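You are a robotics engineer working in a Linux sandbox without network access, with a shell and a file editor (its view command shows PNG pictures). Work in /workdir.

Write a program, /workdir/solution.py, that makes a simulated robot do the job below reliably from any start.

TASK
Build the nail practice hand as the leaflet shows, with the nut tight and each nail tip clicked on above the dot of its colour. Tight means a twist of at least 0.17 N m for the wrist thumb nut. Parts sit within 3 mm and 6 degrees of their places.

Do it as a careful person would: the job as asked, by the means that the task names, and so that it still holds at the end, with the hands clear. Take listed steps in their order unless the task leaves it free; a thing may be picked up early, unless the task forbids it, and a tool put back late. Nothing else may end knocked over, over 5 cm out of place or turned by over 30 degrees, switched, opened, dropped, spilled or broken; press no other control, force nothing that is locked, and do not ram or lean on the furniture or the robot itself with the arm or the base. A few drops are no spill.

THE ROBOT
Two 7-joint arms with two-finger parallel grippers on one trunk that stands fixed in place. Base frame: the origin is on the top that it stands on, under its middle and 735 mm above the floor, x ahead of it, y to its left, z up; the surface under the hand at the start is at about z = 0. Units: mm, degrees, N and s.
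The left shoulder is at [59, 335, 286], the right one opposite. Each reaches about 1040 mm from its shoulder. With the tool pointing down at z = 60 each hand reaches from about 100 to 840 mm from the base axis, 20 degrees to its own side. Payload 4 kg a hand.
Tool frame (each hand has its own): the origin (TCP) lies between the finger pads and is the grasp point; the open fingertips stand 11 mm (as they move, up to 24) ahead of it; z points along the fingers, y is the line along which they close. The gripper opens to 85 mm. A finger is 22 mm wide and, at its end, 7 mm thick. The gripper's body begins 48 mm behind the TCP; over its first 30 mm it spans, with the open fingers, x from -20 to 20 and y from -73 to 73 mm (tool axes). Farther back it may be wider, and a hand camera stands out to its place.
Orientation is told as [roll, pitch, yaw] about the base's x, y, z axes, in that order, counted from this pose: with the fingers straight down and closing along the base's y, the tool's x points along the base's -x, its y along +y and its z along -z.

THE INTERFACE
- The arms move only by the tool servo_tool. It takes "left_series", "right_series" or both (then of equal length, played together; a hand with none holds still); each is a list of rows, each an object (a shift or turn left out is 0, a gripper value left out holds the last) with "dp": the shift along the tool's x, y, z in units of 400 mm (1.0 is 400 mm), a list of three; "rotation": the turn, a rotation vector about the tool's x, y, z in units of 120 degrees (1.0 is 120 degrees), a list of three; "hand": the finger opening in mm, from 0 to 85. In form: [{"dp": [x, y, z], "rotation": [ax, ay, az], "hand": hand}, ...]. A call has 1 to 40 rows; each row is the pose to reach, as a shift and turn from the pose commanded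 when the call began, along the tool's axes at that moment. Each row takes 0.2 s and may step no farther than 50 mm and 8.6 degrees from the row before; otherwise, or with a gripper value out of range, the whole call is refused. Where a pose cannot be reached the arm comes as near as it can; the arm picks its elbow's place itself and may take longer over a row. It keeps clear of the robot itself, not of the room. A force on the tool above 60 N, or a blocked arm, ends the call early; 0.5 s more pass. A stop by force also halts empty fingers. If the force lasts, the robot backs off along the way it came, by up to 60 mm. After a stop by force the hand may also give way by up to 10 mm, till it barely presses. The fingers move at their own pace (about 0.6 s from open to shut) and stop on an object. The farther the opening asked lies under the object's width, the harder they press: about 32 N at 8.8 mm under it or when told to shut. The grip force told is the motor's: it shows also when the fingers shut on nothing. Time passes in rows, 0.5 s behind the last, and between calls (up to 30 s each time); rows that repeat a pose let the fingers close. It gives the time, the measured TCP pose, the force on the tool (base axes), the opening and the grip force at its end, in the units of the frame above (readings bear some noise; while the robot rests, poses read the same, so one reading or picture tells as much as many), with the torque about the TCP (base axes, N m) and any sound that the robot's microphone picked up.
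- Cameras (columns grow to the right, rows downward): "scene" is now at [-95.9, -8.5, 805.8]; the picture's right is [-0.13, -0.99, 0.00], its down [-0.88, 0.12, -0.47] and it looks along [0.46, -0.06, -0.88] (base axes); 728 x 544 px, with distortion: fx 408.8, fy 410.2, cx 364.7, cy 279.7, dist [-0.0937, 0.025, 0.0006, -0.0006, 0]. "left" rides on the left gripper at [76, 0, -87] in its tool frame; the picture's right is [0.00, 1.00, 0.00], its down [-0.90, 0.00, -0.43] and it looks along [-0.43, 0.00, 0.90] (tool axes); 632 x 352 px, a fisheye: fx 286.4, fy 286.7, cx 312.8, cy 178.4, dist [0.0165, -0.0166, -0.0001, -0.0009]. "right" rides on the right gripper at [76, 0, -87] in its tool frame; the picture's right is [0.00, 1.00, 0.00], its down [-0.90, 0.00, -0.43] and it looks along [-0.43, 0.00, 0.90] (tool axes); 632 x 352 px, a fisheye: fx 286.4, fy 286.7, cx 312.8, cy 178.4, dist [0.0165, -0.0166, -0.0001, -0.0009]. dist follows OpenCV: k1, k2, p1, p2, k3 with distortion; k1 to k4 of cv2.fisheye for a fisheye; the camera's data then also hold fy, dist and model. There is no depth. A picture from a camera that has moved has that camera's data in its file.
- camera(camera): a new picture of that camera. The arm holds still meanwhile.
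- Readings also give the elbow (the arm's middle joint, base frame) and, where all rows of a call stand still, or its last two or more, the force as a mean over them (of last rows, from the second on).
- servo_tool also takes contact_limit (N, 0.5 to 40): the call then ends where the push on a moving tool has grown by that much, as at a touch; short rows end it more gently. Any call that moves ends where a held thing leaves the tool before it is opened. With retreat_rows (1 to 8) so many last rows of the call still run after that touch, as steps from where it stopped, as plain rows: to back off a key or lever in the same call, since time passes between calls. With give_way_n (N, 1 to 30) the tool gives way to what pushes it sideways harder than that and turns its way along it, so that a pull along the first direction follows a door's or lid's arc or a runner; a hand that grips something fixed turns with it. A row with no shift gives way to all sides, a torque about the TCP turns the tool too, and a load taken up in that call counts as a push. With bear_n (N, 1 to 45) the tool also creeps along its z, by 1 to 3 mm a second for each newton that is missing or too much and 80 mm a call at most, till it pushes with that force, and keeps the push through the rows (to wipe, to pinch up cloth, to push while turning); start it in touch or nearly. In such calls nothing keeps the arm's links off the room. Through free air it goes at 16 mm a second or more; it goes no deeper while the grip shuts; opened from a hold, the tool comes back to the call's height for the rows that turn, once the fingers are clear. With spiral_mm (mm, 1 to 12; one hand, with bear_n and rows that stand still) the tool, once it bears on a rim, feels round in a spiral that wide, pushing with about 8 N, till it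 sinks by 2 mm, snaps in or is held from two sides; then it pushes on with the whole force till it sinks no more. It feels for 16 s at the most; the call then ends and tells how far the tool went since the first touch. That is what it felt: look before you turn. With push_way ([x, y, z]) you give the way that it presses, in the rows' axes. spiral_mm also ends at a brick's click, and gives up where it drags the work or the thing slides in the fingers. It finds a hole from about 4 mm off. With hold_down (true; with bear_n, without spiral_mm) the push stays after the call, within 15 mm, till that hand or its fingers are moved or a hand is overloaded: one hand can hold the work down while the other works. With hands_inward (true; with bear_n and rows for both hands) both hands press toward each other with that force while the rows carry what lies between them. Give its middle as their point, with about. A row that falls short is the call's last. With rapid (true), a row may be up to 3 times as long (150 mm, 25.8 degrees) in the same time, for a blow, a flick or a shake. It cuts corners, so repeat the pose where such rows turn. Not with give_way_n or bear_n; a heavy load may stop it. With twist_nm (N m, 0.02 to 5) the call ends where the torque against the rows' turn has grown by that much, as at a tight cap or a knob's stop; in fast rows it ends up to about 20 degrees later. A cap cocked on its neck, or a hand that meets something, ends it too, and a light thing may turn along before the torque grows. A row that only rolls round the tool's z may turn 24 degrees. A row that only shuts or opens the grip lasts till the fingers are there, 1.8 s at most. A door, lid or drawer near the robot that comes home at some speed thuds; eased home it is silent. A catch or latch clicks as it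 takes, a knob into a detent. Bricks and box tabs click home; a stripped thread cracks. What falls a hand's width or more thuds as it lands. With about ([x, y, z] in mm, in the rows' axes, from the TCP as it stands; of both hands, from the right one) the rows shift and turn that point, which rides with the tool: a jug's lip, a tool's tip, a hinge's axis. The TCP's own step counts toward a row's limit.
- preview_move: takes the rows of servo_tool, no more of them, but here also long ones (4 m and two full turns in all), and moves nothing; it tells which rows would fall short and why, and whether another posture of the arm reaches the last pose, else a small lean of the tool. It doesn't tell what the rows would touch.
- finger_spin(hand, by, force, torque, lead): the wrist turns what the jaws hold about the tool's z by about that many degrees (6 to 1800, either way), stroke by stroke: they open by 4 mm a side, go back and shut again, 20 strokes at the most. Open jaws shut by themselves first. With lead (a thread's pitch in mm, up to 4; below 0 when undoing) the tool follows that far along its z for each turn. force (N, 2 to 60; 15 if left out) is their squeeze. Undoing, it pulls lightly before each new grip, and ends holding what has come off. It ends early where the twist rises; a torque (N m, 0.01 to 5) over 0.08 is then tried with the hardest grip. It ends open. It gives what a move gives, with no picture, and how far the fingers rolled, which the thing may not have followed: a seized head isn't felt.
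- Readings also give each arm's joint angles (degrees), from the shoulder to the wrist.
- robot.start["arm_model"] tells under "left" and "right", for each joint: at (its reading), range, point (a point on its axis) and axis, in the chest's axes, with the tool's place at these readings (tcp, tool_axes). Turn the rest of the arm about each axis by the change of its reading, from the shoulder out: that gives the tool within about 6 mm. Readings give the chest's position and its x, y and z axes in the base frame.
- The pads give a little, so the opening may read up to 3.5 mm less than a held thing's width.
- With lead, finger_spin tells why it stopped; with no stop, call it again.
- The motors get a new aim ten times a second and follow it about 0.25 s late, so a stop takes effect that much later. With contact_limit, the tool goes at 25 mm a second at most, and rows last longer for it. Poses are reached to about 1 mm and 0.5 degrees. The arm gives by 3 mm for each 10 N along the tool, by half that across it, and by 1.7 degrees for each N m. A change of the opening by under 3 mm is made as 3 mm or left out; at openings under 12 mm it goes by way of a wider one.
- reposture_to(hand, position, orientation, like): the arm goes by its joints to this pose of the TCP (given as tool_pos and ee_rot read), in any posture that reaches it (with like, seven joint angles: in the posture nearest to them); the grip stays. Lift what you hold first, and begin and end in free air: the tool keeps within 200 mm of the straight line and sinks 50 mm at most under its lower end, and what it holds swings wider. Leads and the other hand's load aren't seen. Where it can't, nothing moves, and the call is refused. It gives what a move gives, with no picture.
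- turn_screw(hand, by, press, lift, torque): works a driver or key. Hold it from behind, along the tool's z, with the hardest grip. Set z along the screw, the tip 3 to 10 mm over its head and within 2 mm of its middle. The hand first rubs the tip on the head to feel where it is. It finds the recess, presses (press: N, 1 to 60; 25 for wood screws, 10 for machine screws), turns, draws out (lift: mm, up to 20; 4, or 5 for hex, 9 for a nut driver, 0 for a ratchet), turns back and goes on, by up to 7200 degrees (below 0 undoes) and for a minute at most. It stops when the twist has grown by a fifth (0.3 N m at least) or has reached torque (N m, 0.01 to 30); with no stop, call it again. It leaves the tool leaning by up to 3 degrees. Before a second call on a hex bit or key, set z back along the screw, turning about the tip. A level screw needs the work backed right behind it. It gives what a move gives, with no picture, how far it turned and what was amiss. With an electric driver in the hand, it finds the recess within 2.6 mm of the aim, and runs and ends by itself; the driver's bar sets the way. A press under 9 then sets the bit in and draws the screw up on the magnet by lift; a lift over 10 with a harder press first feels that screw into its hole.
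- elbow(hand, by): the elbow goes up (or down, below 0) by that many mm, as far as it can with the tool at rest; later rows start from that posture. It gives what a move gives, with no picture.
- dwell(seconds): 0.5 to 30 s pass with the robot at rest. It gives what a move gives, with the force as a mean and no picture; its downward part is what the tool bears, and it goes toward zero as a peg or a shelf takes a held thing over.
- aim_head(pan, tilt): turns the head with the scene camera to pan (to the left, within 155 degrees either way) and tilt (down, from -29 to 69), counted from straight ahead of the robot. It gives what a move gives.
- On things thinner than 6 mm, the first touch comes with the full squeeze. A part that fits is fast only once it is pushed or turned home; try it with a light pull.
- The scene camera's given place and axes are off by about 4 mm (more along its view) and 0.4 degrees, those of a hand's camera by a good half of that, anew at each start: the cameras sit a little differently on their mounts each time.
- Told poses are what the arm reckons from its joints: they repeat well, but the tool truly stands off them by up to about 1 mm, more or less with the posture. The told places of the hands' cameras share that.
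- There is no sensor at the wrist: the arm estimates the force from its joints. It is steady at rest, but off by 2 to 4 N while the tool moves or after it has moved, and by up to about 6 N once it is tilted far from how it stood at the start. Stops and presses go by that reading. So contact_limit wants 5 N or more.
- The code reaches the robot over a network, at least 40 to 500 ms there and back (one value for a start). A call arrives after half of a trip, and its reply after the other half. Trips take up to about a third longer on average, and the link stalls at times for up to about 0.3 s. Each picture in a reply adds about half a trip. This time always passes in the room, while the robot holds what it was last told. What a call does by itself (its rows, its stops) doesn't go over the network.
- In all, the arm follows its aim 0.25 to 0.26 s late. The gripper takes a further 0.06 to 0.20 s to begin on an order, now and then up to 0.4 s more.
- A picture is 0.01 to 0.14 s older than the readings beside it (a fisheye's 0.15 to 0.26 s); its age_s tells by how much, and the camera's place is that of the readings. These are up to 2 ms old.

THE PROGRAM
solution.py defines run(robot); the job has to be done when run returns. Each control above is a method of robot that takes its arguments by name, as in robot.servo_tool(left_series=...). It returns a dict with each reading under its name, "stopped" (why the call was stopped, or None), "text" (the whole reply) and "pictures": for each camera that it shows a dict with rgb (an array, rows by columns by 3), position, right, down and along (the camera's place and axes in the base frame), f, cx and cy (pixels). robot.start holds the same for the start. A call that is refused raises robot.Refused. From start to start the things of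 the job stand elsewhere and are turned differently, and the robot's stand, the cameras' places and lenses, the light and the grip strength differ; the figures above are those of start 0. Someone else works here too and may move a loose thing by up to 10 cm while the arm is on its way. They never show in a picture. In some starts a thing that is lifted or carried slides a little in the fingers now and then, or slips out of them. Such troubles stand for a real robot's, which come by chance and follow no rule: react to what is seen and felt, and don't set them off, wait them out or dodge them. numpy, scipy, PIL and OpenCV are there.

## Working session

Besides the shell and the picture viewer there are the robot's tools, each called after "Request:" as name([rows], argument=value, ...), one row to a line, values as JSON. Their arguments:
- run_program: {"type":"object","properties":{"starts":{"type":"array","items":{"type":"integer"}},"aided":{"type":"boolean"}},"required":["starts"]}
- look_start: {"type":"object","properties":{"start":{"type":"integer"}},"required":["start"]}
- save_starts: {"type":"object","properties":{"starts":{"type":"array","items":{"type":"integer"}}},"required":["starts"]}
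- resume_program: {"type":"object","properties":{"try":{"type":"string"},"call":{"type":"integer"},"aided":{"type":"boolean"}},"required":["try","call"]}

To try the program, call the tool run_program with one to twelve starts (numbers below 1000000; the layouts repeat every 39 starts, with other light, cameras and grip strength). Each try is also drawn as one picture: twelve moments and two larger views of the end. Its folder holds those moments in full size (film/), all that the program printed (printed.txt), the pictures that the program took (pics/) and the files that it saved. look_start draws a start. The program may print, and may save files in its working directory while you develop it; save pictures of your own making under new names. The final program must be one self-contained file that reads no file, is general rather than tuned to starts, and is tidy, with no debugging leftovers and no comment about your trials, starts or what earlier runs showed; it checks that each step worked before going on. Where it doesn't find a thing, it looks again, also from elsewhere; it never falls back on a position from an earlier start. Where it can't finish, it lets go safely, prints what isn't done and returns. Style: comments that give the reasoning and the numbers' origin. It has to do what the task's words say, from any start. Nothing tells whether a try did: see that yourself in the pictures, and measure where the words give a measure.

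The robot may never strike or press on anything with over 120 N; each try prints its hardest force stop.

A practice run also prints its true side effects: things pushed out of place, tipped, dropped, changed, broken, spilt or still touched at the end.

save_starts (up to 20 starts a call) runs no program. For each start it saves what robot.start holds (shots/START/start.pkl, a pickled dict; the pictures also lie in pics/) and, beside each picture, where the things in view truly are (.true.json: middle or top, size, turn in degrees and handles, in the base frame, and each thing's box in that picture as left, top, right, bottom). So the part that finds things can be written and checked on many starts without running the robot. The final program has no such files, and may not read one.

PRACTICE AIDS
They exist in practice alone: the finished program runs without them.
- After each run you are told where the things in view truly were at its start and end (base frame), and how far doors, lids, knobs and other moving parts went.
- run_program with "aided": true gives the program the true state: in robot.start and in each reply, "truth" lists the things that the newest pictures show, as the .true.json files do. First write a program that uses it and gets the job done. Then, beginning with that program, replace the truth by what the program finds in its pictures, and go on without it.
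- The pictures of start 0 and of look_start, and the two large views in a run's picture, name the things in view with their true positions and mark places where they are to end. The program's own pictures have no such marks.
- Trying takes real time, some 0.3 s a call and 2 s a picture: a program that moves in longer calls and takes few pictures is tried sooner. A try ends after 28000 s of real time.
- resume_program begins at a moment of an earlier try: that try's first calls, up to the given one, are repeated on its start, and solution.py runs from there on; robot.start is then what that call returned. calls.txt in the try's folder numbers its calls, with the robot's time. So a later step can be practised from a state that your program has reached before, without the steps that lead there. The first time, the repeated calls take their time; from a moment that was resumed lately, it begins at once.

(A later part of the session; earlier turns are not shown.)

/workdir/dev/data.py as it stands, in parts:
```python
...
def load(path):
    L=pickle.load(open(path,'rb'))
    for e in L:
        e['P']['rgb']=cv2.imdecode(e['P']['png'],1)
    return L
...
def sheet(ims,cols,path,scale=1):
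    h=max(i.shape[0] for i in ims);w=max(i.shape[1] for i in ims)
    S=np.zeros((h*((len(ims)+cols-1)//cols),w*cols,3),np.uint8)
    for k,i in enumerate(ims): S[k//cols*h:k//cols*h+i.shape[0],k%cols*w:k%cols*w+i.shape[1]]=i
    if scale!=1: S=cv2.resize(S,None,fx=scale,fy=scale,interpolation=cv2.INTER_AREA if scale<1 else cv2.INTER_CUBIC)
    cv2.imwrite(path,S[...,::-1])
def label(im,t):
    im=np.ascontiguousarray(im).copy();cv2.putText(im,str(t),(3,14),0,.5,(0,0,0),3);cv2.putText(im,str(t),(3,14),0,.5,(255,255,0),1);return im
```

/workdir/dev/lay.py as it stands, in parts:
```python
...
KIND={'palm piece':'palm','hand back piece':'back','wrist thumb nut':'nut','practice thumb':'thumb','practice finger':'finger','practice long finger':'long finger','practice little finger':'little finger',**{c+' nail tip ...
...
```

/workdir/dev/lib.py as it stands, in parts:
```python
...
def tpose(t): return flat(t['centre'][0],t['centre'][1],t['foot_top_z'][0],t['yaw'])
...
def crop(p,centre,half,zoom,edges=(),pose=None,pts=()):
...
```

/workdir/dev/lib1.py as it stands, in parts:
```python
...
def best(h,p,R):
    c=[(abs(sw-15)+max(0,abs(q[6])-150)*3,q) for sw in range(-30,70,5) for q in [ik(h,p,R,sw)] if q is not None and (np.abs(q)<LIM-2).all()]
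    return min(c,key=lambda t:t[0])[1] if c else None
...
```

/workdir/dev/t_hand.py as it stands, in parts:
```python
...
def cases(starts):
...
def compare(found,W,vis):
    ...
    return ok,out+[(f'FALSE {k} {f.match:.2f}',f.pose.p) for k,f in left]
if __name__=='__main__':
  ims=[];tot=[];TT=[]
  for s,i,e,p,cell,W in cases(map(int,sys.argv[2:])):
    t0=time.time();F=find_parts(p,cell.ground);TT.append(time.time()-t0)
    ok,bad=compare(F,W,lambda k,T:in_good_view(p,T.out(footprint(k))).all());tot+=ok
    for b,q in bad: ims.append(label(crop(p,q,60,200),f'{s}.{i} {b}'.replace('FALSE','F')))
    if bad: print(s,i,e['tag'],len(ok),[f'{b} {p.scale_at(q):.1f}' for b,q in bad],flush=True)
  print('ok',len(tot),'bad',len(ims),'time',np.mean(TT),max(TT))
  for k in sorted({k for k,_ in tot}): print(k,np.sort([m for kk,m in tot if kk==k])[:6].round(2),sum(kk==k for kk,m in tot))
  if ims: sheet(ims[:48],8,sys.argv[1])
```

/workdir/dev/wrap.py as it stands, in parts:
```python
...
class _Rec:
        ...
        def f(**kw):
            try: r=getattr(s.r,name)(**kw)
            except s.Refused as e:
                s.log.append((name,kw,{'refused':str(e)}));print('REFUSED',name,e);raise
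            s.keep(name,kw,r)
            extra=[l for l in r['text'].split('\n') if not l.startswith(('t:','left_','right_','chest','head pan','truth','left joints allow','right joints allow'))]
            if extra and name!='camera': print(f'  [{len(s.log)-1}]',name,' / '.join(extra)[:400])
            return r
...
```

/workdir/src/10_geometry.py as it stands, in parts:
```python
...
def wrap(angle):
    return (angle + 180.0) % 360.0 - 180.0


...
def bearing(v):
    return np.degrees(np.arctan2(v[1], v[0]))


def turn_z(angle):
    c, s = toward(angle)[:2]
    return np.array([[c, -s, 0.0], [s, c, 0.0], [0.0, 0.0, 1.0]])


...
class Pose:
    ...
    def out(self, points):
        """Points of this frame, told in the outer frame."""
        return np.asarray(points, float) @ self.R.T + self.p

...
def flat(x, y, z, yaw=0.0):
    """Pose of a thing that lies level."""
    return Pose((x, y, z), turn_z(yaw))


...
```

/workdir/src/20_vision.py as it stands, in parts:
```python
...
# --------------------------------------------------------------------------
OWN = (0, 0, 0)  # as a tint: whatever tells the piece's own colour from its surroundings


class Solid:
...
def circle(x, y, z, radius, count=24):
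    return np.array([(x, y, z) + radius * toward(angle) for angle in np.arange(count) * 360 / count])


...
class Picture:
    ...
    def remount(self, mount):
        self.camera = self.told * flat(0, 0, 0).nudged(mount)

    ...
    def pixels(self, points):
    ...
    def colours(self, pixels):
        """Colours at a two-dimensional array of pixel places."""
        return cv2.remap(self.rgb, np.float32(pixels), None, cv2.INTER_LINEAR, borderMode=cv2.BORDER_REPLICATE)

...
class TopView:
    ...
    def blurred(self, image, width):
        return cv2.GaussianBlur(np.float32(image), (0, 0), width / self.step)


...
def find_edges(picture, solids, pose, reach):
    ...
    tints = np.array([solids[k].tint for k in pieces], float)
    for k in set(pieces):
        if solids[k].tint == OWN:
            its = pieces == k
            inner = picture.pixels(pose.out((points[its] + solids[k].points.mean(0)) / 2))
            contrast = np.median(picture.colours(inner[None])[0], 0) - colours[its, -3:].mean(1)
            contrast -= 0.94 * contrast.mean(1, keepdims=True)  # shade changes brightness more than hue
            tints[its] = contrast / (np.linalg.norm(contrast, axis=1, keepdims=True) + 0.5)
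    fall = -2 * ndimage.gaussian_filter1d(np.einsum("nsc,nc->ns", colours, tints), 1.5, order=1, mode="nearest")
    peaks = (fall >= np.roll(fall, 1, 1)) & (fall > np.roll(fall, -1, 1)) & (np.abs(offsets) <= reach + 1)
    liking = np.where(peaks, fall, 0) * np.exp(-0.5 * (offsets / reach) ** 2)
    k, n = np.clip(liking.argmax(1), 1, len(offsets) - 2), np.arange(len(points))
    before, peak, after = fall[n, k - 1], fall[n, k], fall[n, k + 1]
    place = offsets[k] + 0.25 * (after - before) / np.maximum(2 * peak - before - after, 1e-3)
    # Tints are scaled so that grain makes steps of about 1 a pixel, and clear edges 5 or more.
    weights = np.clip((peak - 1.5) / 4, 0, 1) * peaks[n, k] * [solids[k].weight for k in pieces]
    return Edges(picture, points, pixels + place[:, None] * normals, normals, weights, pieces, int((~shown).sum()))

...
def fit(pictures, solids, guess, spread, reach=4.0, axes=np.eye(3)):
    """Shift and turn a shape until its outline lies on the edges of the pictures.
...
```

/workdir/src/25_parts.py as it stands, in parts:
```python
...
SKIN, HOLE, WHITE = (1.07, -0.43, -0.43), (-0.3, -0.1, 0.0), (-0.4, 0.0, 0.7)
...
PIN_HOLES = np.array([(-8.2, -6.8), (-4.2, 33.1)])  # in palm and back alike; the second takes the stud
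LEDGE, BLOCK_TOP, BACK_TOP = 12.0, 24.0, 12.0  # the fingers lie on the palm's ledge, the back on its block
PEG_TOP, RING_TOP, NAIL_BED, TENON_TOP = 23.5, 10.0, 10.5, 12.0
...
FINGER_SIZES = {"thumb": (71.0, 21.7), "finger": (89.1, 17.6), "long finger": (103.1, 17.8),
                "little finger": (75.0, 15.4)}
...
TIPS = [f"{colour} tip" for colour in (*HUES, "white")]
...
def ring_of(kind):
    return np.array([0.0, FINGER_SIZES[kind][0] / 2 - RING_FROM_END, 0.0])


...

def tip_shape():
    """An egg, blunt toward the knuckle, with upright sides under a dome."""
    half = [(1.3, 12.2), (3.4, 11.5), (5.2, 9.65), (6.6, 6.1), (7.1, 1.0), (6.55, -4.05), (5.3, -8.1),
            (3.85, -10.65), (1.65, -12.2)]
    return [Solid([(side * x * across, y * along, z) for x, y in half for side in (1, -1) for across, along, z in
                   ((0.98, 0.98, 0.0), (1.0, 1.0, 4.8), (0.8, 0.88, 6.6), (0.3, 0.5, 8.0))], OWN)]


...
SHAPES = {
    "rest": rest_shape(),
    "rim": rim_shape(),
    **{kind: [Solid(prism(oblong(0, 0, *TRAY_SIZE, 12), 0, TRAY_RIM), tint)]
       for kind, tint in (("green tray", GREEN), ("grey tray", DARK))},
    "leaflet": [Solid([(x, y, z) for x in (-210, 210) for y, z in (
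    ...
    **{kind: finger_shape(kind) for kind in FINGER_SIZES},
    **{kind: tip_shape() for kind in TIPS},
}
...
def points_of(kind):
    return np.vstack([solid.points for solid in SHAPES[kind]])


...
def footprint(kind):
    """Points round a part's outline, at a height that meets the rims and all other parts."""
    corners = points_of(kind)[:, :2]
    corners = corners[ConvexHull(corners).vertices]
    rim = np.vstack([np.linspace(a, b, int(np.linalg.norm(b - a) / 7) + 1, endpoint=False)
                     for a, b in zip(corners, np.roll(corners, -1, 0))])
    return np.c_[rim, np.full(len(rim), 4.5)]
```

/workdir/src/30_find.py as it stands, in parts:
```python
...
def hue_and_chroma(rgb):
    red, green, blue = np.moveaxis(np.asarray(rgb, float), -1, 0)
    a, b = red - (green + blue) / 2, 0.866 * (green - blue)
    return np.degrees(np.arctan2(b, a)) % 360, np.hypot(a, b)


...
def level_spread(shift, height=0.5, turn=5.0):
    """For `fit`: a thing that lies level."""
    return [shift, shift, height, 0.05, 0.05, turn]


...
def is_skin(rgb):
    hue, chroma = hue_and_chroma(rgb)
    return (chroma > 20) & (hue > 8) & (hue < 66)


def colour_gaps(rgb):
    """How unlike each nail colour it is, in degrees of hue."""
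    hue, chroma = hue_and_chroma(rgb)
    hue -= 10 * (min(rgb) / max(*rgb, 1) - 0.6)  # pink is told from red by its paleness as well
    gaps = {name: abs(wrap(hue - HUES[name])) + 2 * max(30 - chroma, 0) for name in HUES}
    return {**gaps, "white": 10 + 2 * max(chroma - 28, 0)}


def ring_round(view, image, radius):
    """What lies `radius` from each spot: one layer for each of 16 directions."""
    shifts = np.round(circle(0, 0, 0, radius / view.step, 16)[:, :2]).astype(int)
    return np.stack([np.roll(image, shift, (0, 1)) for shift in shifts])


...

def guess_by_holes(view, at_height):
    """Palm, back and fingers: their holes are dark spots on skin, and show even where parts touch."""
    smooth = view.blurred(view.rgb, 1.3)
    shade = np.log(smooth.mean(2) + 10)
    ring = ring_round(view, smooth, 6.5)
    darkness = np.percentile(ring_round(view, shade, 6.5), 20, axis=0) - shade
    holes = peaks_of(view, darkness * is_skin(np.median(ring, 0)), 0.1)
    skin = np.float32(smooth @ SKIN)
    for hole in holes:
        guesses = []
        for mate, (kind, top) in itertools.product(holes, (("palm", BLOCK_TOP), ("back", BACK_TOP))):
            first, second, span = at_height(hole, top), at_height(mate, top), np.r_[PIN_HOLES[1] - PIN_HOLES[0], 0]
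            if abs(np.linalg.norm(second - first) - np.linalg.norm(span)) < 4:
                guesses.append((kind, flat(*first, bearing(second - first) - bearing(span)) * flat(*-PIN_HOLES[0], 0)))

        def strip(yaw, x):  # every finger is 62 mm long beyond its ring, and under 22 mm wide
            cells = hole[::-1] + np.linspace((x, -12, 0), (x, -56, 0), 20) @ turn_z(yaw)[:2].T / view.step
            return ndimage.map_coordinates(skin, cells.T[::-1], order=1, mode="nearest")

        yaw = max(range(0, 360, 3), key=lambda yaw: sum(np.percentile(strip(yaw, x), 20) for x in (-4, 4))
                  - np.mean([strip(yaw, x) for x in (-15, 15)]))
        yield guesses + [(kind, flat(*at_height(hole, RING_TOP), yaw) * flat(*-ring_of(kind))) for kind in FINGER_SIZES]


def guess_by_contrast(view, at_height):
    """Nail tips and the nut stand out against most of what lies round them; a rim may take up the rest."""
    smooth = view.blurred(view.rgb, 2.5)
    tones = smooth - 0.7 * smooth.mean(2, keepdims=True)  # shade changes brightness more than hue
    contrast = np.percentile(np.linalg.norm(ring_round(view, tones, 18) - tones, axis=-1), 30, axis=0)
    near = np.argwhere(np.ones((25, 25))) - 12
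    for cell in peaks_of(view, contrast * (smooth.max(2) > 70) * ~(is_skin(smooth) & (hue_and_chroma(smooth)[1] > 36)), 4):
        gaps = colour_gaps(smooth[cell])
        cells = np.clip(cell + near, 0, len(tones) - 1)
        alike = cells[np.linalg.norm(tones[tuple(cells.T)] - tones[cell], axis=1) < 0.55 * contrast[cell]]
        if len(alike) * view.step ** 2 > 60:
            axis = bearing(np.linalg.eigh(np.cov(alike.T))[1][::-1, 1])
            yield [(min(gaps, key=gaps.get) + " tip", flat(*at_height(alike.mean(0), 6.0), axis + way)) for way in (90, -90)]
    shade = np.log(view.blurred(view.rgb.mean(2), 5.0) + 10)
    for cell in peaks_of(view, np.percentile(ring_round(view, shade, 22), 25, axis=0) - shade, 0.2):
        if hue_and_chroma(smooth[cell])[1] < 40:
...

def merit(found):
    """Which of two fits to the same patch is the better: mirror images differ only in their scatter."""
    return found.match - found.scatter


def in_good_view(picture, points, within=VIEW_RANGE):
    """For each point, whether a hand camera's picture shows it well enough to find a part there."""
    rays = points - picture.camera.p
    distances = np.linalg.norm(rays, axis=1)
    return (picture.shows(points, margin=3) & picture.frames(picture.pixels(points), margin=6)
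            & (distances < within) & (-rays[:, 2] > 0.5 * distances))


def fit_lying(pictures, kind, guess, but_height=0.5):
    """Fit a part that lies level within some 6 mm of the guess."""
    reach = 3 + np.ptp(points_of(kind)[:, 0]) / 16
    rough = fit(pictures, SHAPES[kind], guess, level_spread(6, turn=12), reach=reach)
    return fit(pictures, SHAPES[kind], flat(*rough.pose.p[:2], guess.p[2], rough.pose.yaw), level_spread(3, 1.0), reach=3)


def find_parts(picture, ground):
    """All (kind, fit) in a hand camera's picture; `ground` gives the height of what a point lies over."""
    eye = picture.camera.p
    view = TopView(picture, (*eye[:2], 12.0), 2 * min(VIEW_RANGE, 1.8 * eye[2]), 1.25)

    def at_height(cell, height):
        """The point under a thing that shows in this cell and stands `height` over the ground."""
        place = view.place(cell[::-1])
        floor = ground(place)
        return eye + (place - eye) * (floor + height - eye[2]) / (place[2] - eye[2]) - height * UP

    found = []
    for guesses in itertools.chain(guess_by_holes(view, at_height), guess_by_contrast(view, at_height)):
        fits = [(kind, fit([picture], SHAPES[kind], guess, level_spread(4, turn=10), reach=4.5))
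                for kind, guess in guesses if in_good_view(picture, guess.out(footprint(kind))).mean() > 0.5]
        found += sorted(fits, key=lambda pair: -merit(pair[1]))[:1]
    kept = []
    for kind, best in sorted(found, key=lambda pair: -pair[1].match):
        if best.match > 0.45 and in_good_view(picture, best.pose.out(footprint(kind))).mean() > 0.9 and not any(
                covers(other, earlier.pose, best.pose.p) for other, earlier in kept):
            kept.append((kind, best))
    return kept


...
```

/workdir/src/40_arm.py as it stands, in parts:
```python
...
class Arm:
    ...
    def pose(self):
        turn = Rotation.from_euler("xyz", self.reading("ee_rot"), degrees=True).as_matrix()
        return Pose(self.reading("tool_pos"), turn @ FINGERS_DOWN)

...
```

View /workdir/tmp/a.png

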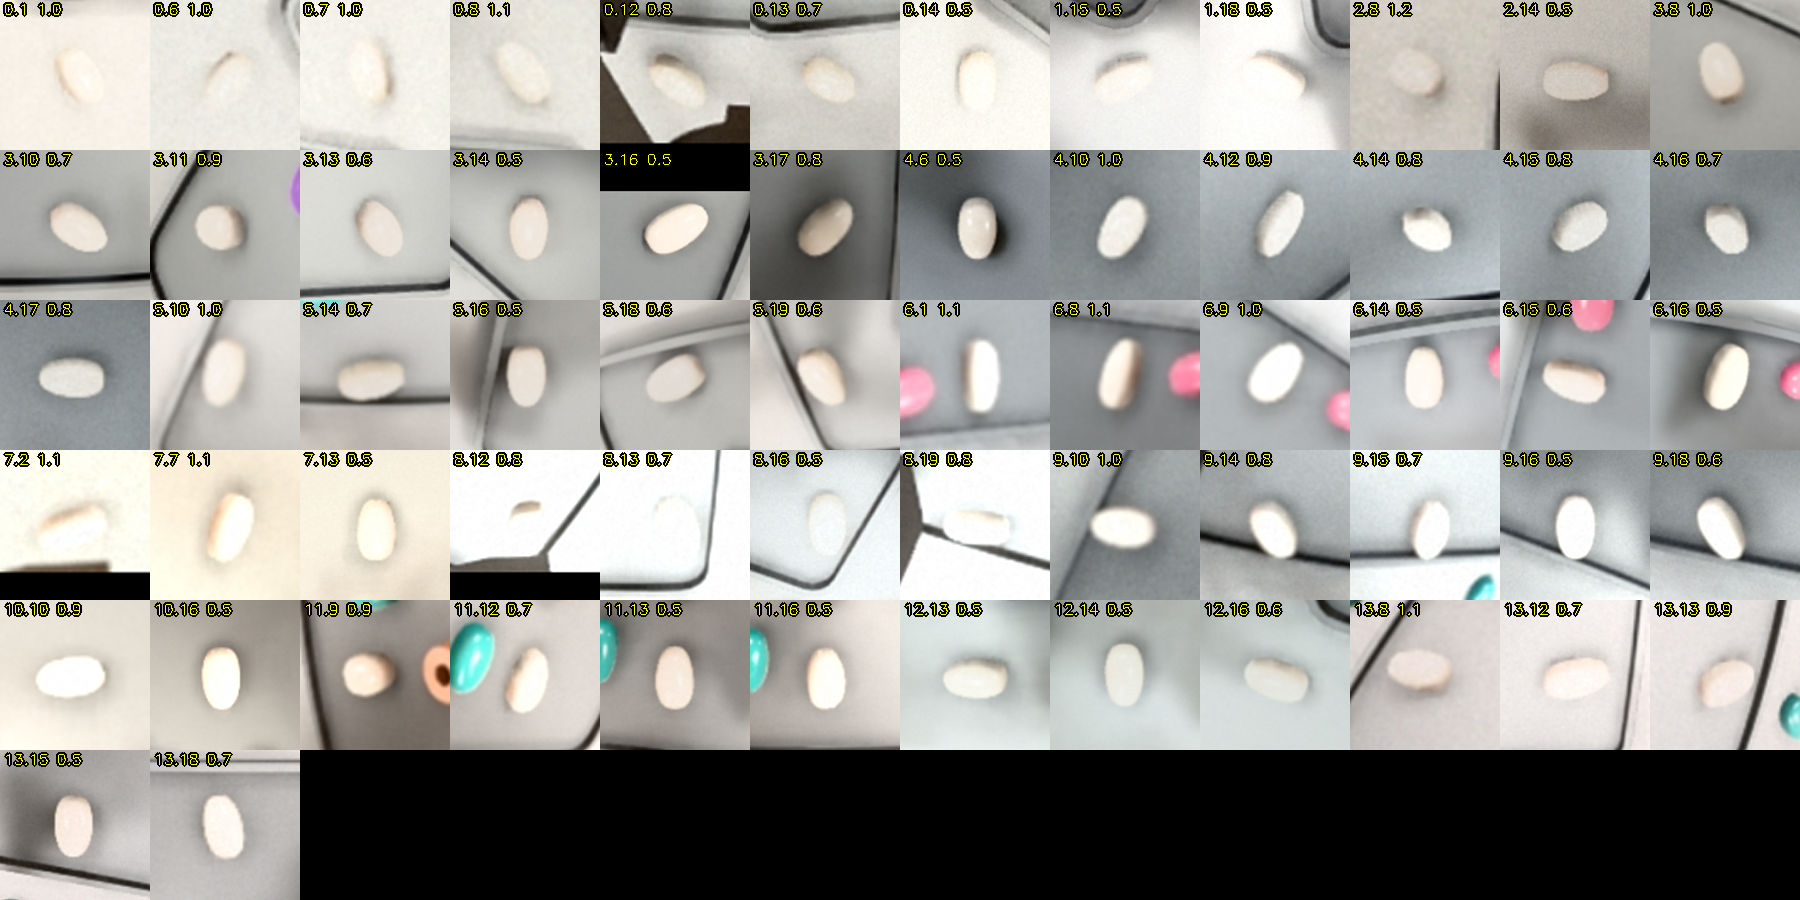

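```bash
cd /workdir && python3 - <<'E'
s=open('src/30_find.py').read()
a=s.index('def ring_round');b=s.index('def guess_by_holes')
s=s[:a]+'''def spots_of(view, image, inner, outer, yaws=(0,), clear=8.0, least=0.6):
    """(cell, turn) of the best spots where the image is higher on the ring `inner` than on `outer`, all round.

    A step of `clear` counts in full, so faint things score as well as bright ones, and an edge to one side doesn't.
    """
    margin, count = 24, len(image)
    image = np.pad(image, margin, "edge")

    def shifted(ring, yaw):
        return [image[y:y + count, x:x + count] for x, y, _ in np.int32(np.round(ring @ turn_z(yaw).T / view.step)) + margin]

    scores = np.array([sum(np.clip(a - b, -clear, clear) for a, b in zip(shifted(inner, yaw), shifted(outer, yaw)))
                       for yaw in yaws]) / (clear * len(inner))
    score = view.blurred(scores.max(0), 1.2) * view.shown
    cells = np.argwhere((score > least) & (score == ndimage.maximum_filter(score, int(16 / view.step))))
    spots = []
    for cell in cells[np.argsort(-score[tuple(cells.T)])]:
        if len(spots) < 14 and all(np.linalg.norm(cell - other) * view.step > 9 for other, _ in spots):
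            turns = np.radians(2 * np.array(yaws))  # the middle of the turns that score well
            spots.append((cell, np.degrees(np.angle(np.exp(1j * turns) @ np.exp(8 * scores[:, cell[0], cell[1]]))) / 2))
    return spots


'''+s[b:]
a=s.index('def guess_by_holes');b=s.index('def merit')
s=s[:a]+'''def guess_by_holes(view, at_height):
    """Palm, back and fingers: their holes are dark spots on skin, and show even where parts touch."""
    smooth, ring = view.blurred(view.rgb, 1.0), circle(0, 0, 0, 1, 12)
    on_skin = view.blurred(is_skin(smooth), 4.0) > 0.45
    holes = [cell for cell, _ in spots_of(view, -smooth[..., 0] * on_skin - 255 * ~on_skin, 0.8 * ring, 6.0 * ring, clear=40, least=0.5)]
    skin, span = np.float32(smooth @ SKIN), np.r_[PIN_HOLES[1] - PIN_HOLES[0], 0]
    for hole in holes:
        guesses = []
        for mate, (kind, top) in itertools.product(holes, (("palm", BLOCK_TOP), ("back", BACK_TOP))):
            first, second = at_height(hole, top), at_height(mate, top)
            if abs(np.linalg.norm(second - first) - np.linalg.norm(span)) < 4:
                guesses.append((kind, flat(*first, bearing(second - first) - bearing(span)) * flat(*-PIN_HOLES[0], 0)))

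        def strip(yaw, x):  # every finger is 62 mm long beyond its ring, and under 22 mm wide
            cells = hole[::-1] + np.linspace((x, -12, 0), (x, -56, 0), 20) @ turn_z(yaw)[:2].T / view.step
            return ndimage.map_coordinates(skin, cells.T[::-1], order=1, mode="nearest")

        yaw = max(range(0, 360, 3), key=lambda yaw: sum(np.sort(strip(yaw, x))[4] for x in (-4, 4))
                  - np.mean([strip(yaw, x) for x in (-15, 15)]))
        yield guesses + [(kind, flat(*at_height(hole, RING_TOP), yaw) * flat(*-ring_of(kind))) for kind in FINGER_SIZES]


def guess_by_contrast(view, at_height):
    """Nail tips are more colourful or brighter than what lies round them, and the nut is darker."""
    smooth, ring, yaws = view.blurred(view.rgb, 1.2), circle(0, 0, 0, 1, 12), range(0, 180, 20)
    inner, outer = ring * (4, 8.5, 0), ring * (10.5, 15.5, 0)
    for image, clear in ((np.float32(hue_and_chroma(smooth)[1]), 30), (smooth @ np.float32((0.6, 0.4, 0)), 5)):
        for cell, yaw in spots_of(view, image, inner, outer, yaws, clear):
            colour = smooth[tuple(cell)]
            gaps = colour_gaps(colour)
            name = min(gaps, key=gaps.get)
            if gaps[name] < 25 and max(colour) > 0.75 * np.median(smooth[view.shown].max(1)) or name != "white":
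                yield [(f"{name} tip", flat(*at_height(cell, 6.0), yaw + way)) for way in (0, 180)]
    for cell, _ in spots_of(view, -smooth[..., 1], 8 * ring, 19 * ring, clear=35):
        if hue_and_chroma(smooth[tuple(cell)])[1] < 40:
            yield [("nut", flat(*at_height(cell, 8.0)))]


'''+s[b:]
s=s.replace("if best.match > 0.45 and in_good","if best.match > least_match(kind) and in_good")
s=s.replace('''def find_parts(picture, ground):''','''def least_match(kind):
    """True fits score higher than this; shadow hides part of the outline of the tall parts."""
    return 0.5 if kind == "white tip" else 0.65 if kind in ("palm", "back", "nut") else 0.75


def find_parts(picture, ground):''')
open('src/30_find.py','w').write(s)
v=open('src/20_vision.py').read()
v=v.replace('''OWN = (0, 0, 0)  # as a tint: whatever tells the piece's own colour from its surroundings
''','''OWN = (0, 0, 0)  # as a tint: whatever tells the piece's own colour from its surroundings
ANY = (1, 1, 1)  # as a tint: any change from the surroundings, for a white thing on white with shaded sides
''')
v=v.replace('''    fall = -2 * ndimage.gaussian_filter1d(np.einsum("nsc,nc->ns", colours, tints), 1.5, order=1, mode="nearest")
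''','''    signal = np.einsum("nsc,nc->ns", colours, tints)
    if solids[0].tint == ANY:
        change = colours - colours[:, -3:].mean(1, keepdims=True)
        change -= PA * change.mean(2, keepdims=True)
        signal = PB * np.log1p(np.linalg.norm(change, axis=2) / 30)
    fall = -2 * ndimage.gaussian_filter1d(signal, 1.5, order=1, mode="nearest")
''').replace('OWN = (0, 0, 0)','PA, PB = 0.85, 120\nOWN = (0, 0, 0)',1)
open('src/20_vision.py','w').write(v)
p=open('src/25_parts.py').read()
p=p.replace('def tip_shape():','def tip_shape(tint):').replace("(0.3, 0.5, 8.0))], OWN)]","(0.3, 0.5, 8.0))], tint)]").replace('**{kind: tip_shape() for kind in TIPS}','**{kind: tip_shape(ANY if kind == "white tip" else OWN) for kind in TIPS}')
open('src/25_parts.py','w').write(p)
E
cat > dev/_a.py <<'E'
import t_hand,lib
from t_hand import *
D=[]
for tag,k,t,cam,read,P,m in pickle.load(open('tmp/tips.pkl','rb')):
    if k!='white tip': continue
    P['rgb']=cv2.imdecode(P['png'],1);p=pic({'cam':cam,'read':read,'P':P});p.remount(m);D.append((p,tpose(t)))
for lib.PA,lib.PB in [(.85,60),(.85,120),(.85,200),(.7,120),(.7,200),(.5,120),(.93,200)]:
    R=[]
    for p,T in D:
        fs=[fit_lying([p],'white tip',T*flat(1.5,-1.5,0,turn+6)) for turn in (0,180)];f=fs[0]
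        g=fit_lying([p],'white tip',T*flat(25,10,0,6))
        R.append((f.match,np.linalg.norm((f.pose.p-T.p)[:2]),wrap(f.pose.yaw-T.yaw),merit(fs[0])-merit(fs[1]),g.match))
    v=np.array(R);print(lib.PA,lib.PB,len(v),'match',np.percentile(v[:,0],[0,10,50]).round(2),'err',np.percentile(v[:,1],[50,90,100]).round(1),'yaw',np.percentile(np.abs(v[:,2]),[50,90,100]).round(1),'dir',np.percentile(v[:,3],[0,10,50]).round(2),'wrong',(v[:,3]<0).sum(),'off',np.percentile(v[:,4],[50,90,100]).round(2))
E
export OMP_NUM_THREADS=1 OPENBLAS_NUM_THREADS=1; python3 dev/_a.py
```

```text
0.85 60 37 match [0.31 0.37 0.92] err [1.3 1.8 5. ] yaw [ 0.6  5.7 33.2] dir [-0.05  0.03  0.21] wrong 2 off [0.09 0.17 0.18]
0.85 120 37 match [0.4  0.77 0.92] err [1.2 1.8 3.5] yaw [ 0.4  2.8 16.5] dir [-0.04  0.03  0.24] wrong 1 off [0.16 0.25 0.33]
0.85 200 37 match [0.58 0.78 0.92] err [1.2 1.8 3. ] yaw [0.5 2.8 4.8] dir [-0.01  0.04  0.25] wrong 1 off [0.24 0.37 0.38]
0.7 120 37 match [0.38 0.6  0.91] err [1.2 1.8 6.5] yaw [ 0.7  5.1 32.1] dir [-0.08  0.04  0.21] wrong 3 off [0.2  0.34 0.4 ]
0.7 200 37 match [0.57 0.71 0.91] err [1.2 1.7 2.8] yaw [ 0.7  2.4 12.7] dir [-0.08  0.05  0.23] wrong 3 off [0.29 0.44 0.52]
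0.5 120 37 match [0.5  0.57 0.87] err [1.2 2.4 4.1] yaw [ 0.9  4.9 12.6] dir [-0.25 -0.    0.18] wrong 4 off [0.29 0.4  0.44]
0.93 200 37 match [0.45 0.71 0.91] err [1.1 1.8 3.5] yaw [ 0.9  3.9 19.6] dir [-0.02  0.02  0.19] wrong 3 off [0.16 0.28 0.37]
```

```bash
cd /workdir && sed -i '/^PA, PB = /d; s/change -= PA \*/change -= 0.85 */; s/signal = PB \*/signal = 200 */' src/20_vision.py && python3 - <<'E'
s=open('dev/t_hand.py').read()
a=s.index("if __name__")
s=s[:a]+'''if __name__=='__main__':
  import collections
  ims=[];tot=[];TT=[];B=collections.defaultdict(list)
  for s,i,e,p,cell,W in cases(map(int,sys.argv[2:])):
    t0=time.time();F=find_parts(p,cell.ground);TT.append(time.time()-t0)
    ok,bad=compare(F,W,lambda k,T:in_good_view(p,T.out(footprint(k))).all());tot+=ok
    for b,q in bad:
        ims.append(label(crop(p,q,50,160),f'{s}.{i} {b}'.replace('FALSE','F').replace(' tip','').replace('MISS','M')))
        w=b.split();num=w[-1][0].isdigit();B[' '.join(w[:-1] if num else w)].append(w[-1] if num else f'{s}.{i}')
  print('ok',len(tot),'bad',len(ims),'time',np.mean(TT),max(TT))
  for k,v in B.items(): print(' ',k,len(v),sorted(v)[::-1][:10])
  print([(k,round(min(m for kk,m in tot if kk==k),2).item(),sum(kk==k for kk,m in tot)) for k in sorted({k for k,_ in tot})])
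  if ims: sheet(ims[:72],12,sys.argv[1])
'''
open('dev/t_hand.py','w').write(s)
E
cat > dev/th.sh <<'E'
export OMP_NUM_THREADS=1 OPENBLAS_NUM_THREADS=1; (python3 dev/t_hand.py tmp/a.png 0 1 2 3 4 5 6 > tmp/a.txt 2>&1 & python3 dev/t_hand.py tmp/b.png 7 8 9 10 11 12 13 > tmp/b.txt 2>&1; wait); cut -c1-400 tmp/a.txt tmp/b.txt
E
bash dev/th.sh
```

```text
ok 351 bad 60 time 2.735217507680257 4.644460439682007
  FALSE white tip 38 ['0.71', '0.69', '0.67', '0.67', '0.67', '0.64', '0.64', '0.63', '0.63', '0.61']
  MISS long finger 3 ['4.14', '1.16', '0.7']
  FALSE red tip 3 ['0.82', '0.82', '0.76']
  MISS red tip 2 ['1.7', '1.12']
  MISS finger 8 ['5.19', '5.16', '5.13', '5.13', '3.1', '2.15', '2.11', '1.11']
  MISS thumb 4 ['6.11', '5.12', '2.15', '1.16']
  MISS white tip 2 ['4.17', '1.18']
[('back', 0.81, 8), ('finger', 0.81, 54), ('little finger', 0.9, 40), ('long finger', 0.86, 22), ('nut', 0.73, 20), ('palm', 0.72, 13), ('pink tip', 0.9, 39), ('purple tip', 0.88, 32), ('red tip', 0.96, 29), ('teal tip', 0.84, 26), ('thumb', 0.89, 34), ('white tip', 0.66, 34)]
ok 299 bad 99 time 2.640316129699955 4.576769113540649
  MISS finger 13 ['9.8', '9.13', '8.14', '7.11', '7.10', '7.1', '13.15', '13.13', '13.11', '12.15']
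  FALSE red tip 6 ['0.92', '0.90', '0.85', '0.78', '0.78', '0.77']
  MISS white tip 3 ['8.13', '8.12', '7.2']
  FALSE white tip 55 ['0.70', '0.70', '0.67', '0.67', '0.66', '0.63', '0.62', '0.61', '0.61', '0.60']
  MISS thumb 6 ['7.11', '13.14', '13.13', '10.16', '10.14', '10.10']
  purple tip AS white tip 2 ['0.98', '0.95']
  MISS teal tip 1 ['7.15']
  red tip AS pink tip 1 ['0.99']
  little finger AS white tip 2 ['0.64', '0.62']
  MISS little finger 4 ['9.8', '10.17', '10.13', '10.11']
  pink tip AS white tip 2 ['0.62', '0.51']
  MISS pink tip 1 ['10.10']
  MISS long finger 3 ['11.15', '10.14', '10.13']
[('back', 0.75, 12), ('finger', 0.84, 48), ('little finger', 0.87, 32), ('long finger', 0.89, 16), ('nut', 0.78, 18), ('palm', 0.71, 16), ('pink tip', 0.83, 27), ('purple tip', 0.78, 28), ('red tip', 0.94, 29), ('teal tip', 0.79, 26), ('thumb', 0.85, 23), ('white tip', 0.72, 24)]
```

```bash
cd /workdir && sed -n '/^def colour_gaps/,$p' src/30_find.py
```

```text
def colour_gaps(rgb):
    """How unlike each nail colour it is, in degrees of hue."""
    hue, chroma = hue_and_chroma(rgb)
    hue -= 10 * (min(rgb) / max(*rgb, 1) - 0.6)  # pink is told from red by its paleness as well
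    gaps = {name: abs(wrap(hue - HUES[name])) + 2 * max(30 - chroma, 0) for name in HUES}
    return {**gaps, "white": 10 + 2 * max(chroma - 28, 0)}


def spots_of(view, image, inner, outer, yaws=(0,), clear=8.0, least=0.6):
    """(cell, turn) of the best spots where the image is higher on the ring `inner` than on `outer`, all round.

    A step of `clear` counts in full, so faint things score as well as bright ones, and an edge to one side doesn't.
    """
    margin, count = 24, len(image)
    image = np.pad(image, margin, "edge")

    def shifted(ring, yaw):
        return [image[y:y + count, x:x + count] for x, y, _ in np.int32(np.round(ring @ turn_z(yaw).T / view.step)) + margin]

    scores = np.array([sum(np.clip(a - b, -clear, clear) for a, b in zip(shifted(inner, yaw), shifted(outer, yaw)))
                       for yaw in yaws]) / (clear * len(inner))
    score = view.blurred(scores.max(0), 1.2) * view.shown
    cells = np.argwhere((score > least) & (score == ndimage.maximum_filter(score, int(16 / view.step))))
    spots = []
    for cell in cells[np.argsort(-score[tuple(cells.T)])]:
        if len(spots) < 14 and all(np.linalg.norm(cell - other) * view.step > 9 for other, _ in spots):
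            turns = np.radians(2 * np.array(yaws))  # the middle of the turns that score well
            spots.append((cell, np.degrees(np.angle(np.exp(1j * turns) @ np.exp(8 * scores[:, cell[0], cell[1]]))) / 2))
    return spots


def guess_by_holes(view, at_height):
    """Palm, back and fingers: their holes are dark spots on skin, and show even where parts touch."""
    smooth, ring = view.blurred(view.rgb, 1.0), circle(0, 0, 0, 1, 12)
    on_skin = view.blurred(is_skin(smooth), 4.0) > 0.45
    holes = [cell for cell, _ in spots_of(view, -smooth[..., 0] * on_skin - 255 * ~on_skin, 0.8 * ring, 6.0 * ring, clear=40, least=0.5)]
    skin, span = np.float32(smooth @ SKIN), np.r_[PIN_HOLES[1] - PIN_HOLES[0], 0]
    for hole in holes:
        guesses = []
        for mate, (kind, top) in itertools.product(holes, (("palm", BLOCK_TOP), ("back", BACK_TOP))):
            first, second = at_height(hole, top), at_height(mate, top)
            if abs(np.linalg.norm(second - first) - np.linalg.norm(span)) < 4:
                guesses.append((kind, flat(*first, bearing(second - first) - bearing(span)) * flat(*-PIN_HOLES[0], 0)))

        def strip(yaw, x):  # every finger is 62 mm long beyond its ring, and under 22 mm wide
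            cells = hole[::-1] + np.linspace((x, -12, 0), (x, -56, 0), 20) @ turn_z(yaw)[:2].T / view.step
            return ndimage.map_coordinates(skin, cells.T[::-1], order=1, mode="nearest")

        yaw = max(range(0, 360, 3), key=lambda yaw: sum(np.sort(strip(yaw, x))[4] for x in (-4, 4))
                  - np.mean([strip(yaw, x) for x in (-15, 15)]))
        yield guesses + [(kind, flat(*at_height(hole, RING_TOP), yaw) * flat(*-ring_of(kind))) for kind in FINGER_SIZES]


def guess_by_contrast(view, at_height):
    """Nail tips are more colourful or brighter than what lies round them, and the nut is darker."""
    smooth, ring, yaws = view.blurred(view.rgb, 1.2), circle(0, 0, 0, 1, 12), range(0, 180, 20)
    inner, outer = ring * (4, 8.5, 0), ring * (10.5, 15.5, 0)
    for image, clear in ((np.float32(hue_and_chroma(smooth)[1]), 30), (smooth @ np.float32((0.6, 0.4, 0)), 5)):
        for cell, yaw in spots_of(view, image, inner, outer, yaws, clear):
            colour = smooth[tuple(cell)]
            gaps = colour_gaps(colour)
            name = min(gaps, key=gaps.get)
            if gaps[name] < 25 and max(colour) > 0.75 * np.median(smooth[view.shown].max(1)) or name != "white":
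                yield [(f"{name} tip", flat(*at_height(cell, 6.0), yaw + way)) for way in (0, 180)]
    for cell, _ in spots_of(view, -smooth[..., 1], 8 * ring, 19 * ring, clear=35):
        if hue_and_chroma(smooth[tuple(cell)])[1] < 40:
            yield [("nut", flat(*at_height(cell, 8.0)))]


def merit(found):
    """Which of two fits to the same patch is the better: mirror images differ only in their scatter."""
    return found.match - found.scatter


def in_good_view(picture, points, within=VIEW_RANGE):
    """For each point, whether a hand camera's picture shows it well enough to find a part there."""
    rays = points - picture.camera.p
    distances = np.linalg.norm(rays, axis=1)
    return (picture.shows(points, margin=3) & picture.frames(picture.pixels(points), margin=6)
            & (distances < within) & (-rays[:, 2] > 0.5 * distances))


def fit_lying(pictures, kind, guess, but_height=0.5):
    """Fit a part that lies level within some 6 mm of the guess."""
    reach = 3 + np.ptp(points_of(kind)[:, 0]) / 16
    rough = fit(pictures, SHAPES[kind], guess, level_spread(6, turn=12), reach=reach)
    return fit(pictures, SHAPES[kind], flat(*rough.pose.p[:2], guess.p[2], rough.pose.yaw), level_spread(3, 1.0), reach=3)


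def least_match(kind):
    """True fits score higher than this; shadow hides part of the outline of the tall parts."""
    return 0.5 if kind == "white tip" else 0.65 if kind in ("palm", "back", "nut") else 0.75


def find_parts(picture, ground):
    """All (kind, fit) in a hand camera's picture; `ground` gives the height of what a point lies over."""
    eye = picture.camera.p
    view = TopView(picture, (*eye[:2], 12.0), 2 * min(VIEW_RANGE, 1.8 * eye[2]), 1.25)

    def at_height(cell, height):
        """The point under a thing that shows in this cell and stands `height` over the ground."""
        place = view.place(cell[::-1])
        floor = ground(place)
        return eye + (place - eye) * (floor + height - eye[2]) / (place[2] - eye[2]) - height * UP

    found = []
    for guesses in itertools.chain(guess_by_holes(view, at_height), guess_by_contrast(view, at_height)):
        fits = [(kind, fit([picture], SHAPES[kind], guess, level_spread(4, turn=10), reach=4.5))
                for kind, guess in guesses if in_good_view(picture, guess.out(footprint(kind))).mean() > 0.5]
        found += sorted(fits, key=lambda pair: -merit(pair[1]))[:1]
    kept = []
    for kind, best in sorted(found, key=lambda pair: -pair[1].match):
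        if best.match > least_match(kind) and in_good_view(picture, best.pose.out(footprint(kind))).mean() > 0.9 and not any(
                covers(other, earlier.pose, best.pose.p) for other, earlier in kept):
            kept.append((kind, best))
    return kept


def covers(kind, pose, point):
    """Whether the point lies within the part's outline, seen from above."""
    return ConvexHull(pose.out(footprint(kind))[:, :2]).equations.dot((*point[:2], 1)).max() < 2
```

View /workdir/tmp/b.png

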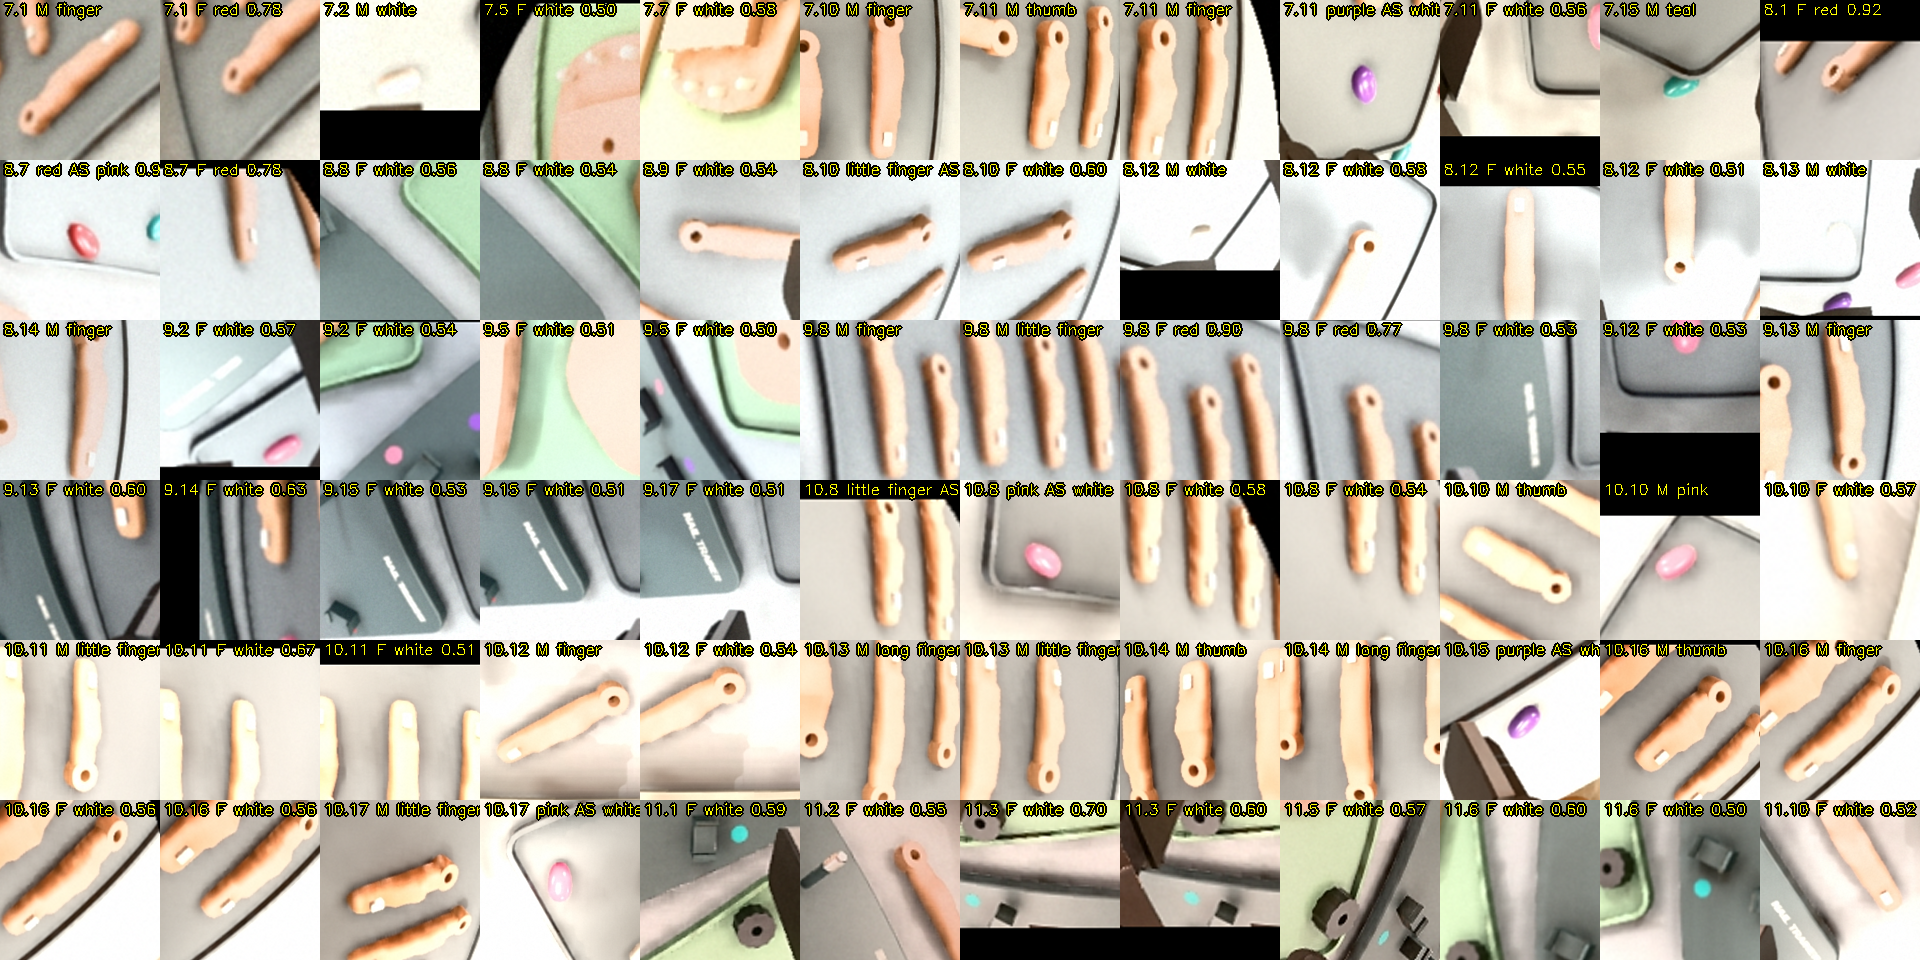

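```bash
cd /workdir && python3 - <<'E'
s=open('src/30_find.py').read()
a=s.index("    for image, clear in ((np.float32(hue");b=s.index("    for cell, _ in spots_of(view, -smooth[..., 1]")
s=s[:a]+'''    for image, clear in ((np.float32(hue_and_chroma(smooth)[1]), 30), (smooth @ np.float32((0.6, 0.4, 0)), 5)):
        for cell, yaw in spots_of(view, image, inner, outer, yaws, clear):
            pose = flat(*at_height(cell, 6.0), yaw)
            gaps = colour_gaps(tip_colour(picture, pose))
            if min(gaps.values()) < 14:
                yield [(min(gaps, key=gaps.get) + " tip", pose * flat(0, 0, 0, turn)) for turn in (0, 180)]
'''+s[b:]
s=s.replace("def guess_by_contrast(view, at_height):","def guess_by_contrast(picture, view, at_height):").replace("guess_by_contrast(view, at_height))","guess_by_contrast(picture, view, at_height))")
s=s.replace('''def spots_of(''','''def tip_colour(picture, pose):
    """The median over a tip's top, which leaves out the glints."""
    top = circle(0, 0, 7, 1, 12)
    return np.median(picture.colours(picture.pixels(pose.out([top * (2, 4, 1), top * (3.5, 7, 1)]))), (0, 1))


def spots_of(''',1)
s=s.replace('''    return {**gaps, "white": 10 + 2 * max(chroma - 28, 0)}''','''    return {**gaps, "white": 5 + max(chroma - 25, 0) + max(170 - max(rgb), 0) / 4}''')
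s=s.replace('''        fits = [(kind, fit([picture], SHAPES[kind], guess, level_spread(4, turn=10), reach=4.5))
''','''        fits = [(kind, fit_lying([picture], kind, guess))
''')
s=s.replace('''def fit_lying(pictures, kind, guess, but_height=0.5):''','''def fit_lying(pictures, kind, guess):''')
s=s.replace("reach = 3 + np.ptp(points_of(kind)[:, 0]) / 16","reach = 3.5 + np.ptp(points_of(kind)[:, 1]) / 25")
s=s.replace('return 0.5 if kind == "white tip"','return 0.6 if kind == "white tip"')
s=s.replace('''        yaw = max(range(0, 360, 3), key=lambda yaw: sum(np.sort(strip(yaw, x))[4] for x in (-4, 4))
                  - np.mean([strip(yaw, x) for x in (-15, 15)]))
''','''        # A side that shows is the most colourful, and lies toward the camera; the other edge tells the direction better.
        yaw = max(range(0, 360, 3), key=lambda yaw: 2 * min(np.sort(strip(yaw, x))[4] for x in (-4, 4))
                  - min(np.mean(strip(yaw, x)) for x in (-12, 12)))
''')
open('src/30_find.py','w').write(s)
E
bash dev/th.sh
```

```text
ok 361 bad 15 time 2.9708507398764294 5.635700225830078
  MISS red tip 2 ['1.7', '1.12']
  MISS finger 3 ['5.1', '2.15', '1.11']
  FALSE white tip 5 ['0.64', '0.63', '0.61', '0.60', '0.60']
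  MISS thumb 2 ['6.11', '1.16']
  MISS long finger 2 ['4.14', '1.16']
  MISS white tip 1 ['1.18']
[('back', 0.83, 8), ('finger', 0.81, 60), ('little finger', 0.9, 41), ('long finger', 0.86, 23), ('nut', 0.74, 20), ('palm', 0.72, 13), ('pink tip', 0.9, 38), ('purple tip', 0.91, 32), ('red tip', 0.96, 29), ('teal tip', 0.84, 26), ('thumb', 0.84, 36), ('white tip', 0.66, 35)]
ok 316 bad 39 time 2.9566985863011057 6.42888331413269
  MISS white tip 3 ['8.13', '8.12', '7.2']
  MISS thumb 4 ['7.11', '13.14', '13.13', '10.14']
  MISS finger 5 ['9.8', '8.14', '7.11', '11.11', '10.16']
  pink tip AS red tip 1 ['0.98']
  red tip AS pink tip 1 ['0.99']
  FALSE white tip 18 ['0.70', '0.68', '0.67', '0.67', '0.67', '0.66', '0.65', '0.65', '0.64', '0.64']
  little finger AS white tip 2 ['0.68', '0.62']
  MISS little finger 2 ['8.15', '10.11']
  MISS pink tip 3 ['8.18', '10.17', '10.10']
[('back', 0.78, 12), ('finger', 0.81, 56), ('little finger', 0.87, 34), ('long finger', 0.88, 19), ('nut', 0.78, 18), ('palm', 0.71, 16), ('pink tip', 0.91, 26), ('purple tip', 0.78, 30), ('red tip', 0.96, 29), ('teal tip', 0.75, 27), ('thumb', 0.85, 25), ('white tip', 0.72, 24)]
```

```bash
cd /workdir && cat > dev/_a.py <<'E'
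from t_hand import *
import collections
C=collections.defaultdict(list)
for s,i,e,p,cell,W in cases(range(14)):
    for n,t in W.items():
        T=tpose(t);k=KIND[n]
        if k in('red tip','pink tip','white tip') and in_good_view(p,T.out(footprint(k))).all():
            f=fit_lying([p],k,T);c=tip_colour(p,f.pose);h,ch=hue_and_chroma(c);C[k].append((wrap(h),ch,min(c)/max(c),max(c),s,i))
for k,v in C.items():
    v=np.array(v);print(k,np.percentile(v[:,:4],[0,5,50,95,100],axis=0).round(2).T.tolist())
    if k!='white tip':
        q=v[:,0]-10*(v[:,2]-.6);o=np.argsort(q);print(np.c_[q,v][np.r_[o[:3],o[-4:]]].round(2).tolist())
E
python3 dev/_a.py
```

```text
red tip [[-2.58, -1.11, 0.47, 2.41, 5.64], [72.21, 88.11, 127.75, 173.09, 186.37], [0.19, 0.3, 0.44, 0.63, 0.71], [198.96, 204.7, 245.78, 254.29, 254.45]]
[[-3.65, -2.58, 72.21, 0.71, 252.36, 8.0, 7.0], [-2.45, -2.48, 98.03, 0.6, 249.34, 8.0, 9.0], [-0.14, -1.29, 101.99, 0.49, 200.63, 2.0, 13.0], [4.13, 2.4, 111.4, 0.43, 198.96, 2.0, 2.0], [4.45, 0.98, 181.95, 0.25, 245.72, 11.0, 15.0], [5.37, 5.64, 88.11, 0.63, 248.19, 10.0, 8.0], [5.52, 1.44, 163.1, 0.19, 204.7, 3.0, 16.0]]
white tip [[-175.5, -94.11, 38.89, 80.59, 164.18], [0.06, 0.15, 10.96, 20.28, 31.34], [0.82, 0.91, 0.96, 1.0, 1.0], [196.03, 225.19, 251.68, 254.97, 255.0]]
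pink tip [[-30.73, -23.41, -13.01, -8.45, -3.68], [23.16, 41.97, 63.73, 90.21, 94.2], [0.54, 0.59, 0.71, 0.81, 0.89], [211.17, 216.32, 252.04, 254.93, 255.0]]
[[-33.68, -30.73, 23.16, 0.89, 254.58, 10.0, 17.0], [-28.76, -26.28, 33.64, 0.85, 254.55, 8.0, 18.0], [-26.04, -24.03, 44.2, 0.8, 254.88, 6.0, 11.0], [-9.47, -8.96, 79.22, 0.65, 244.7, 3.0, 6.0], [-7.83, -7.17, 78.87, 0.67, 250.81, 7.0, 14.0], [-5.38, -4.53, 65.25, 0.69, 216.04, 2.0, 1.0], [-4.22, -3.68, 84.66, 0.65, 253.35, 7.0, 13.0]]
```

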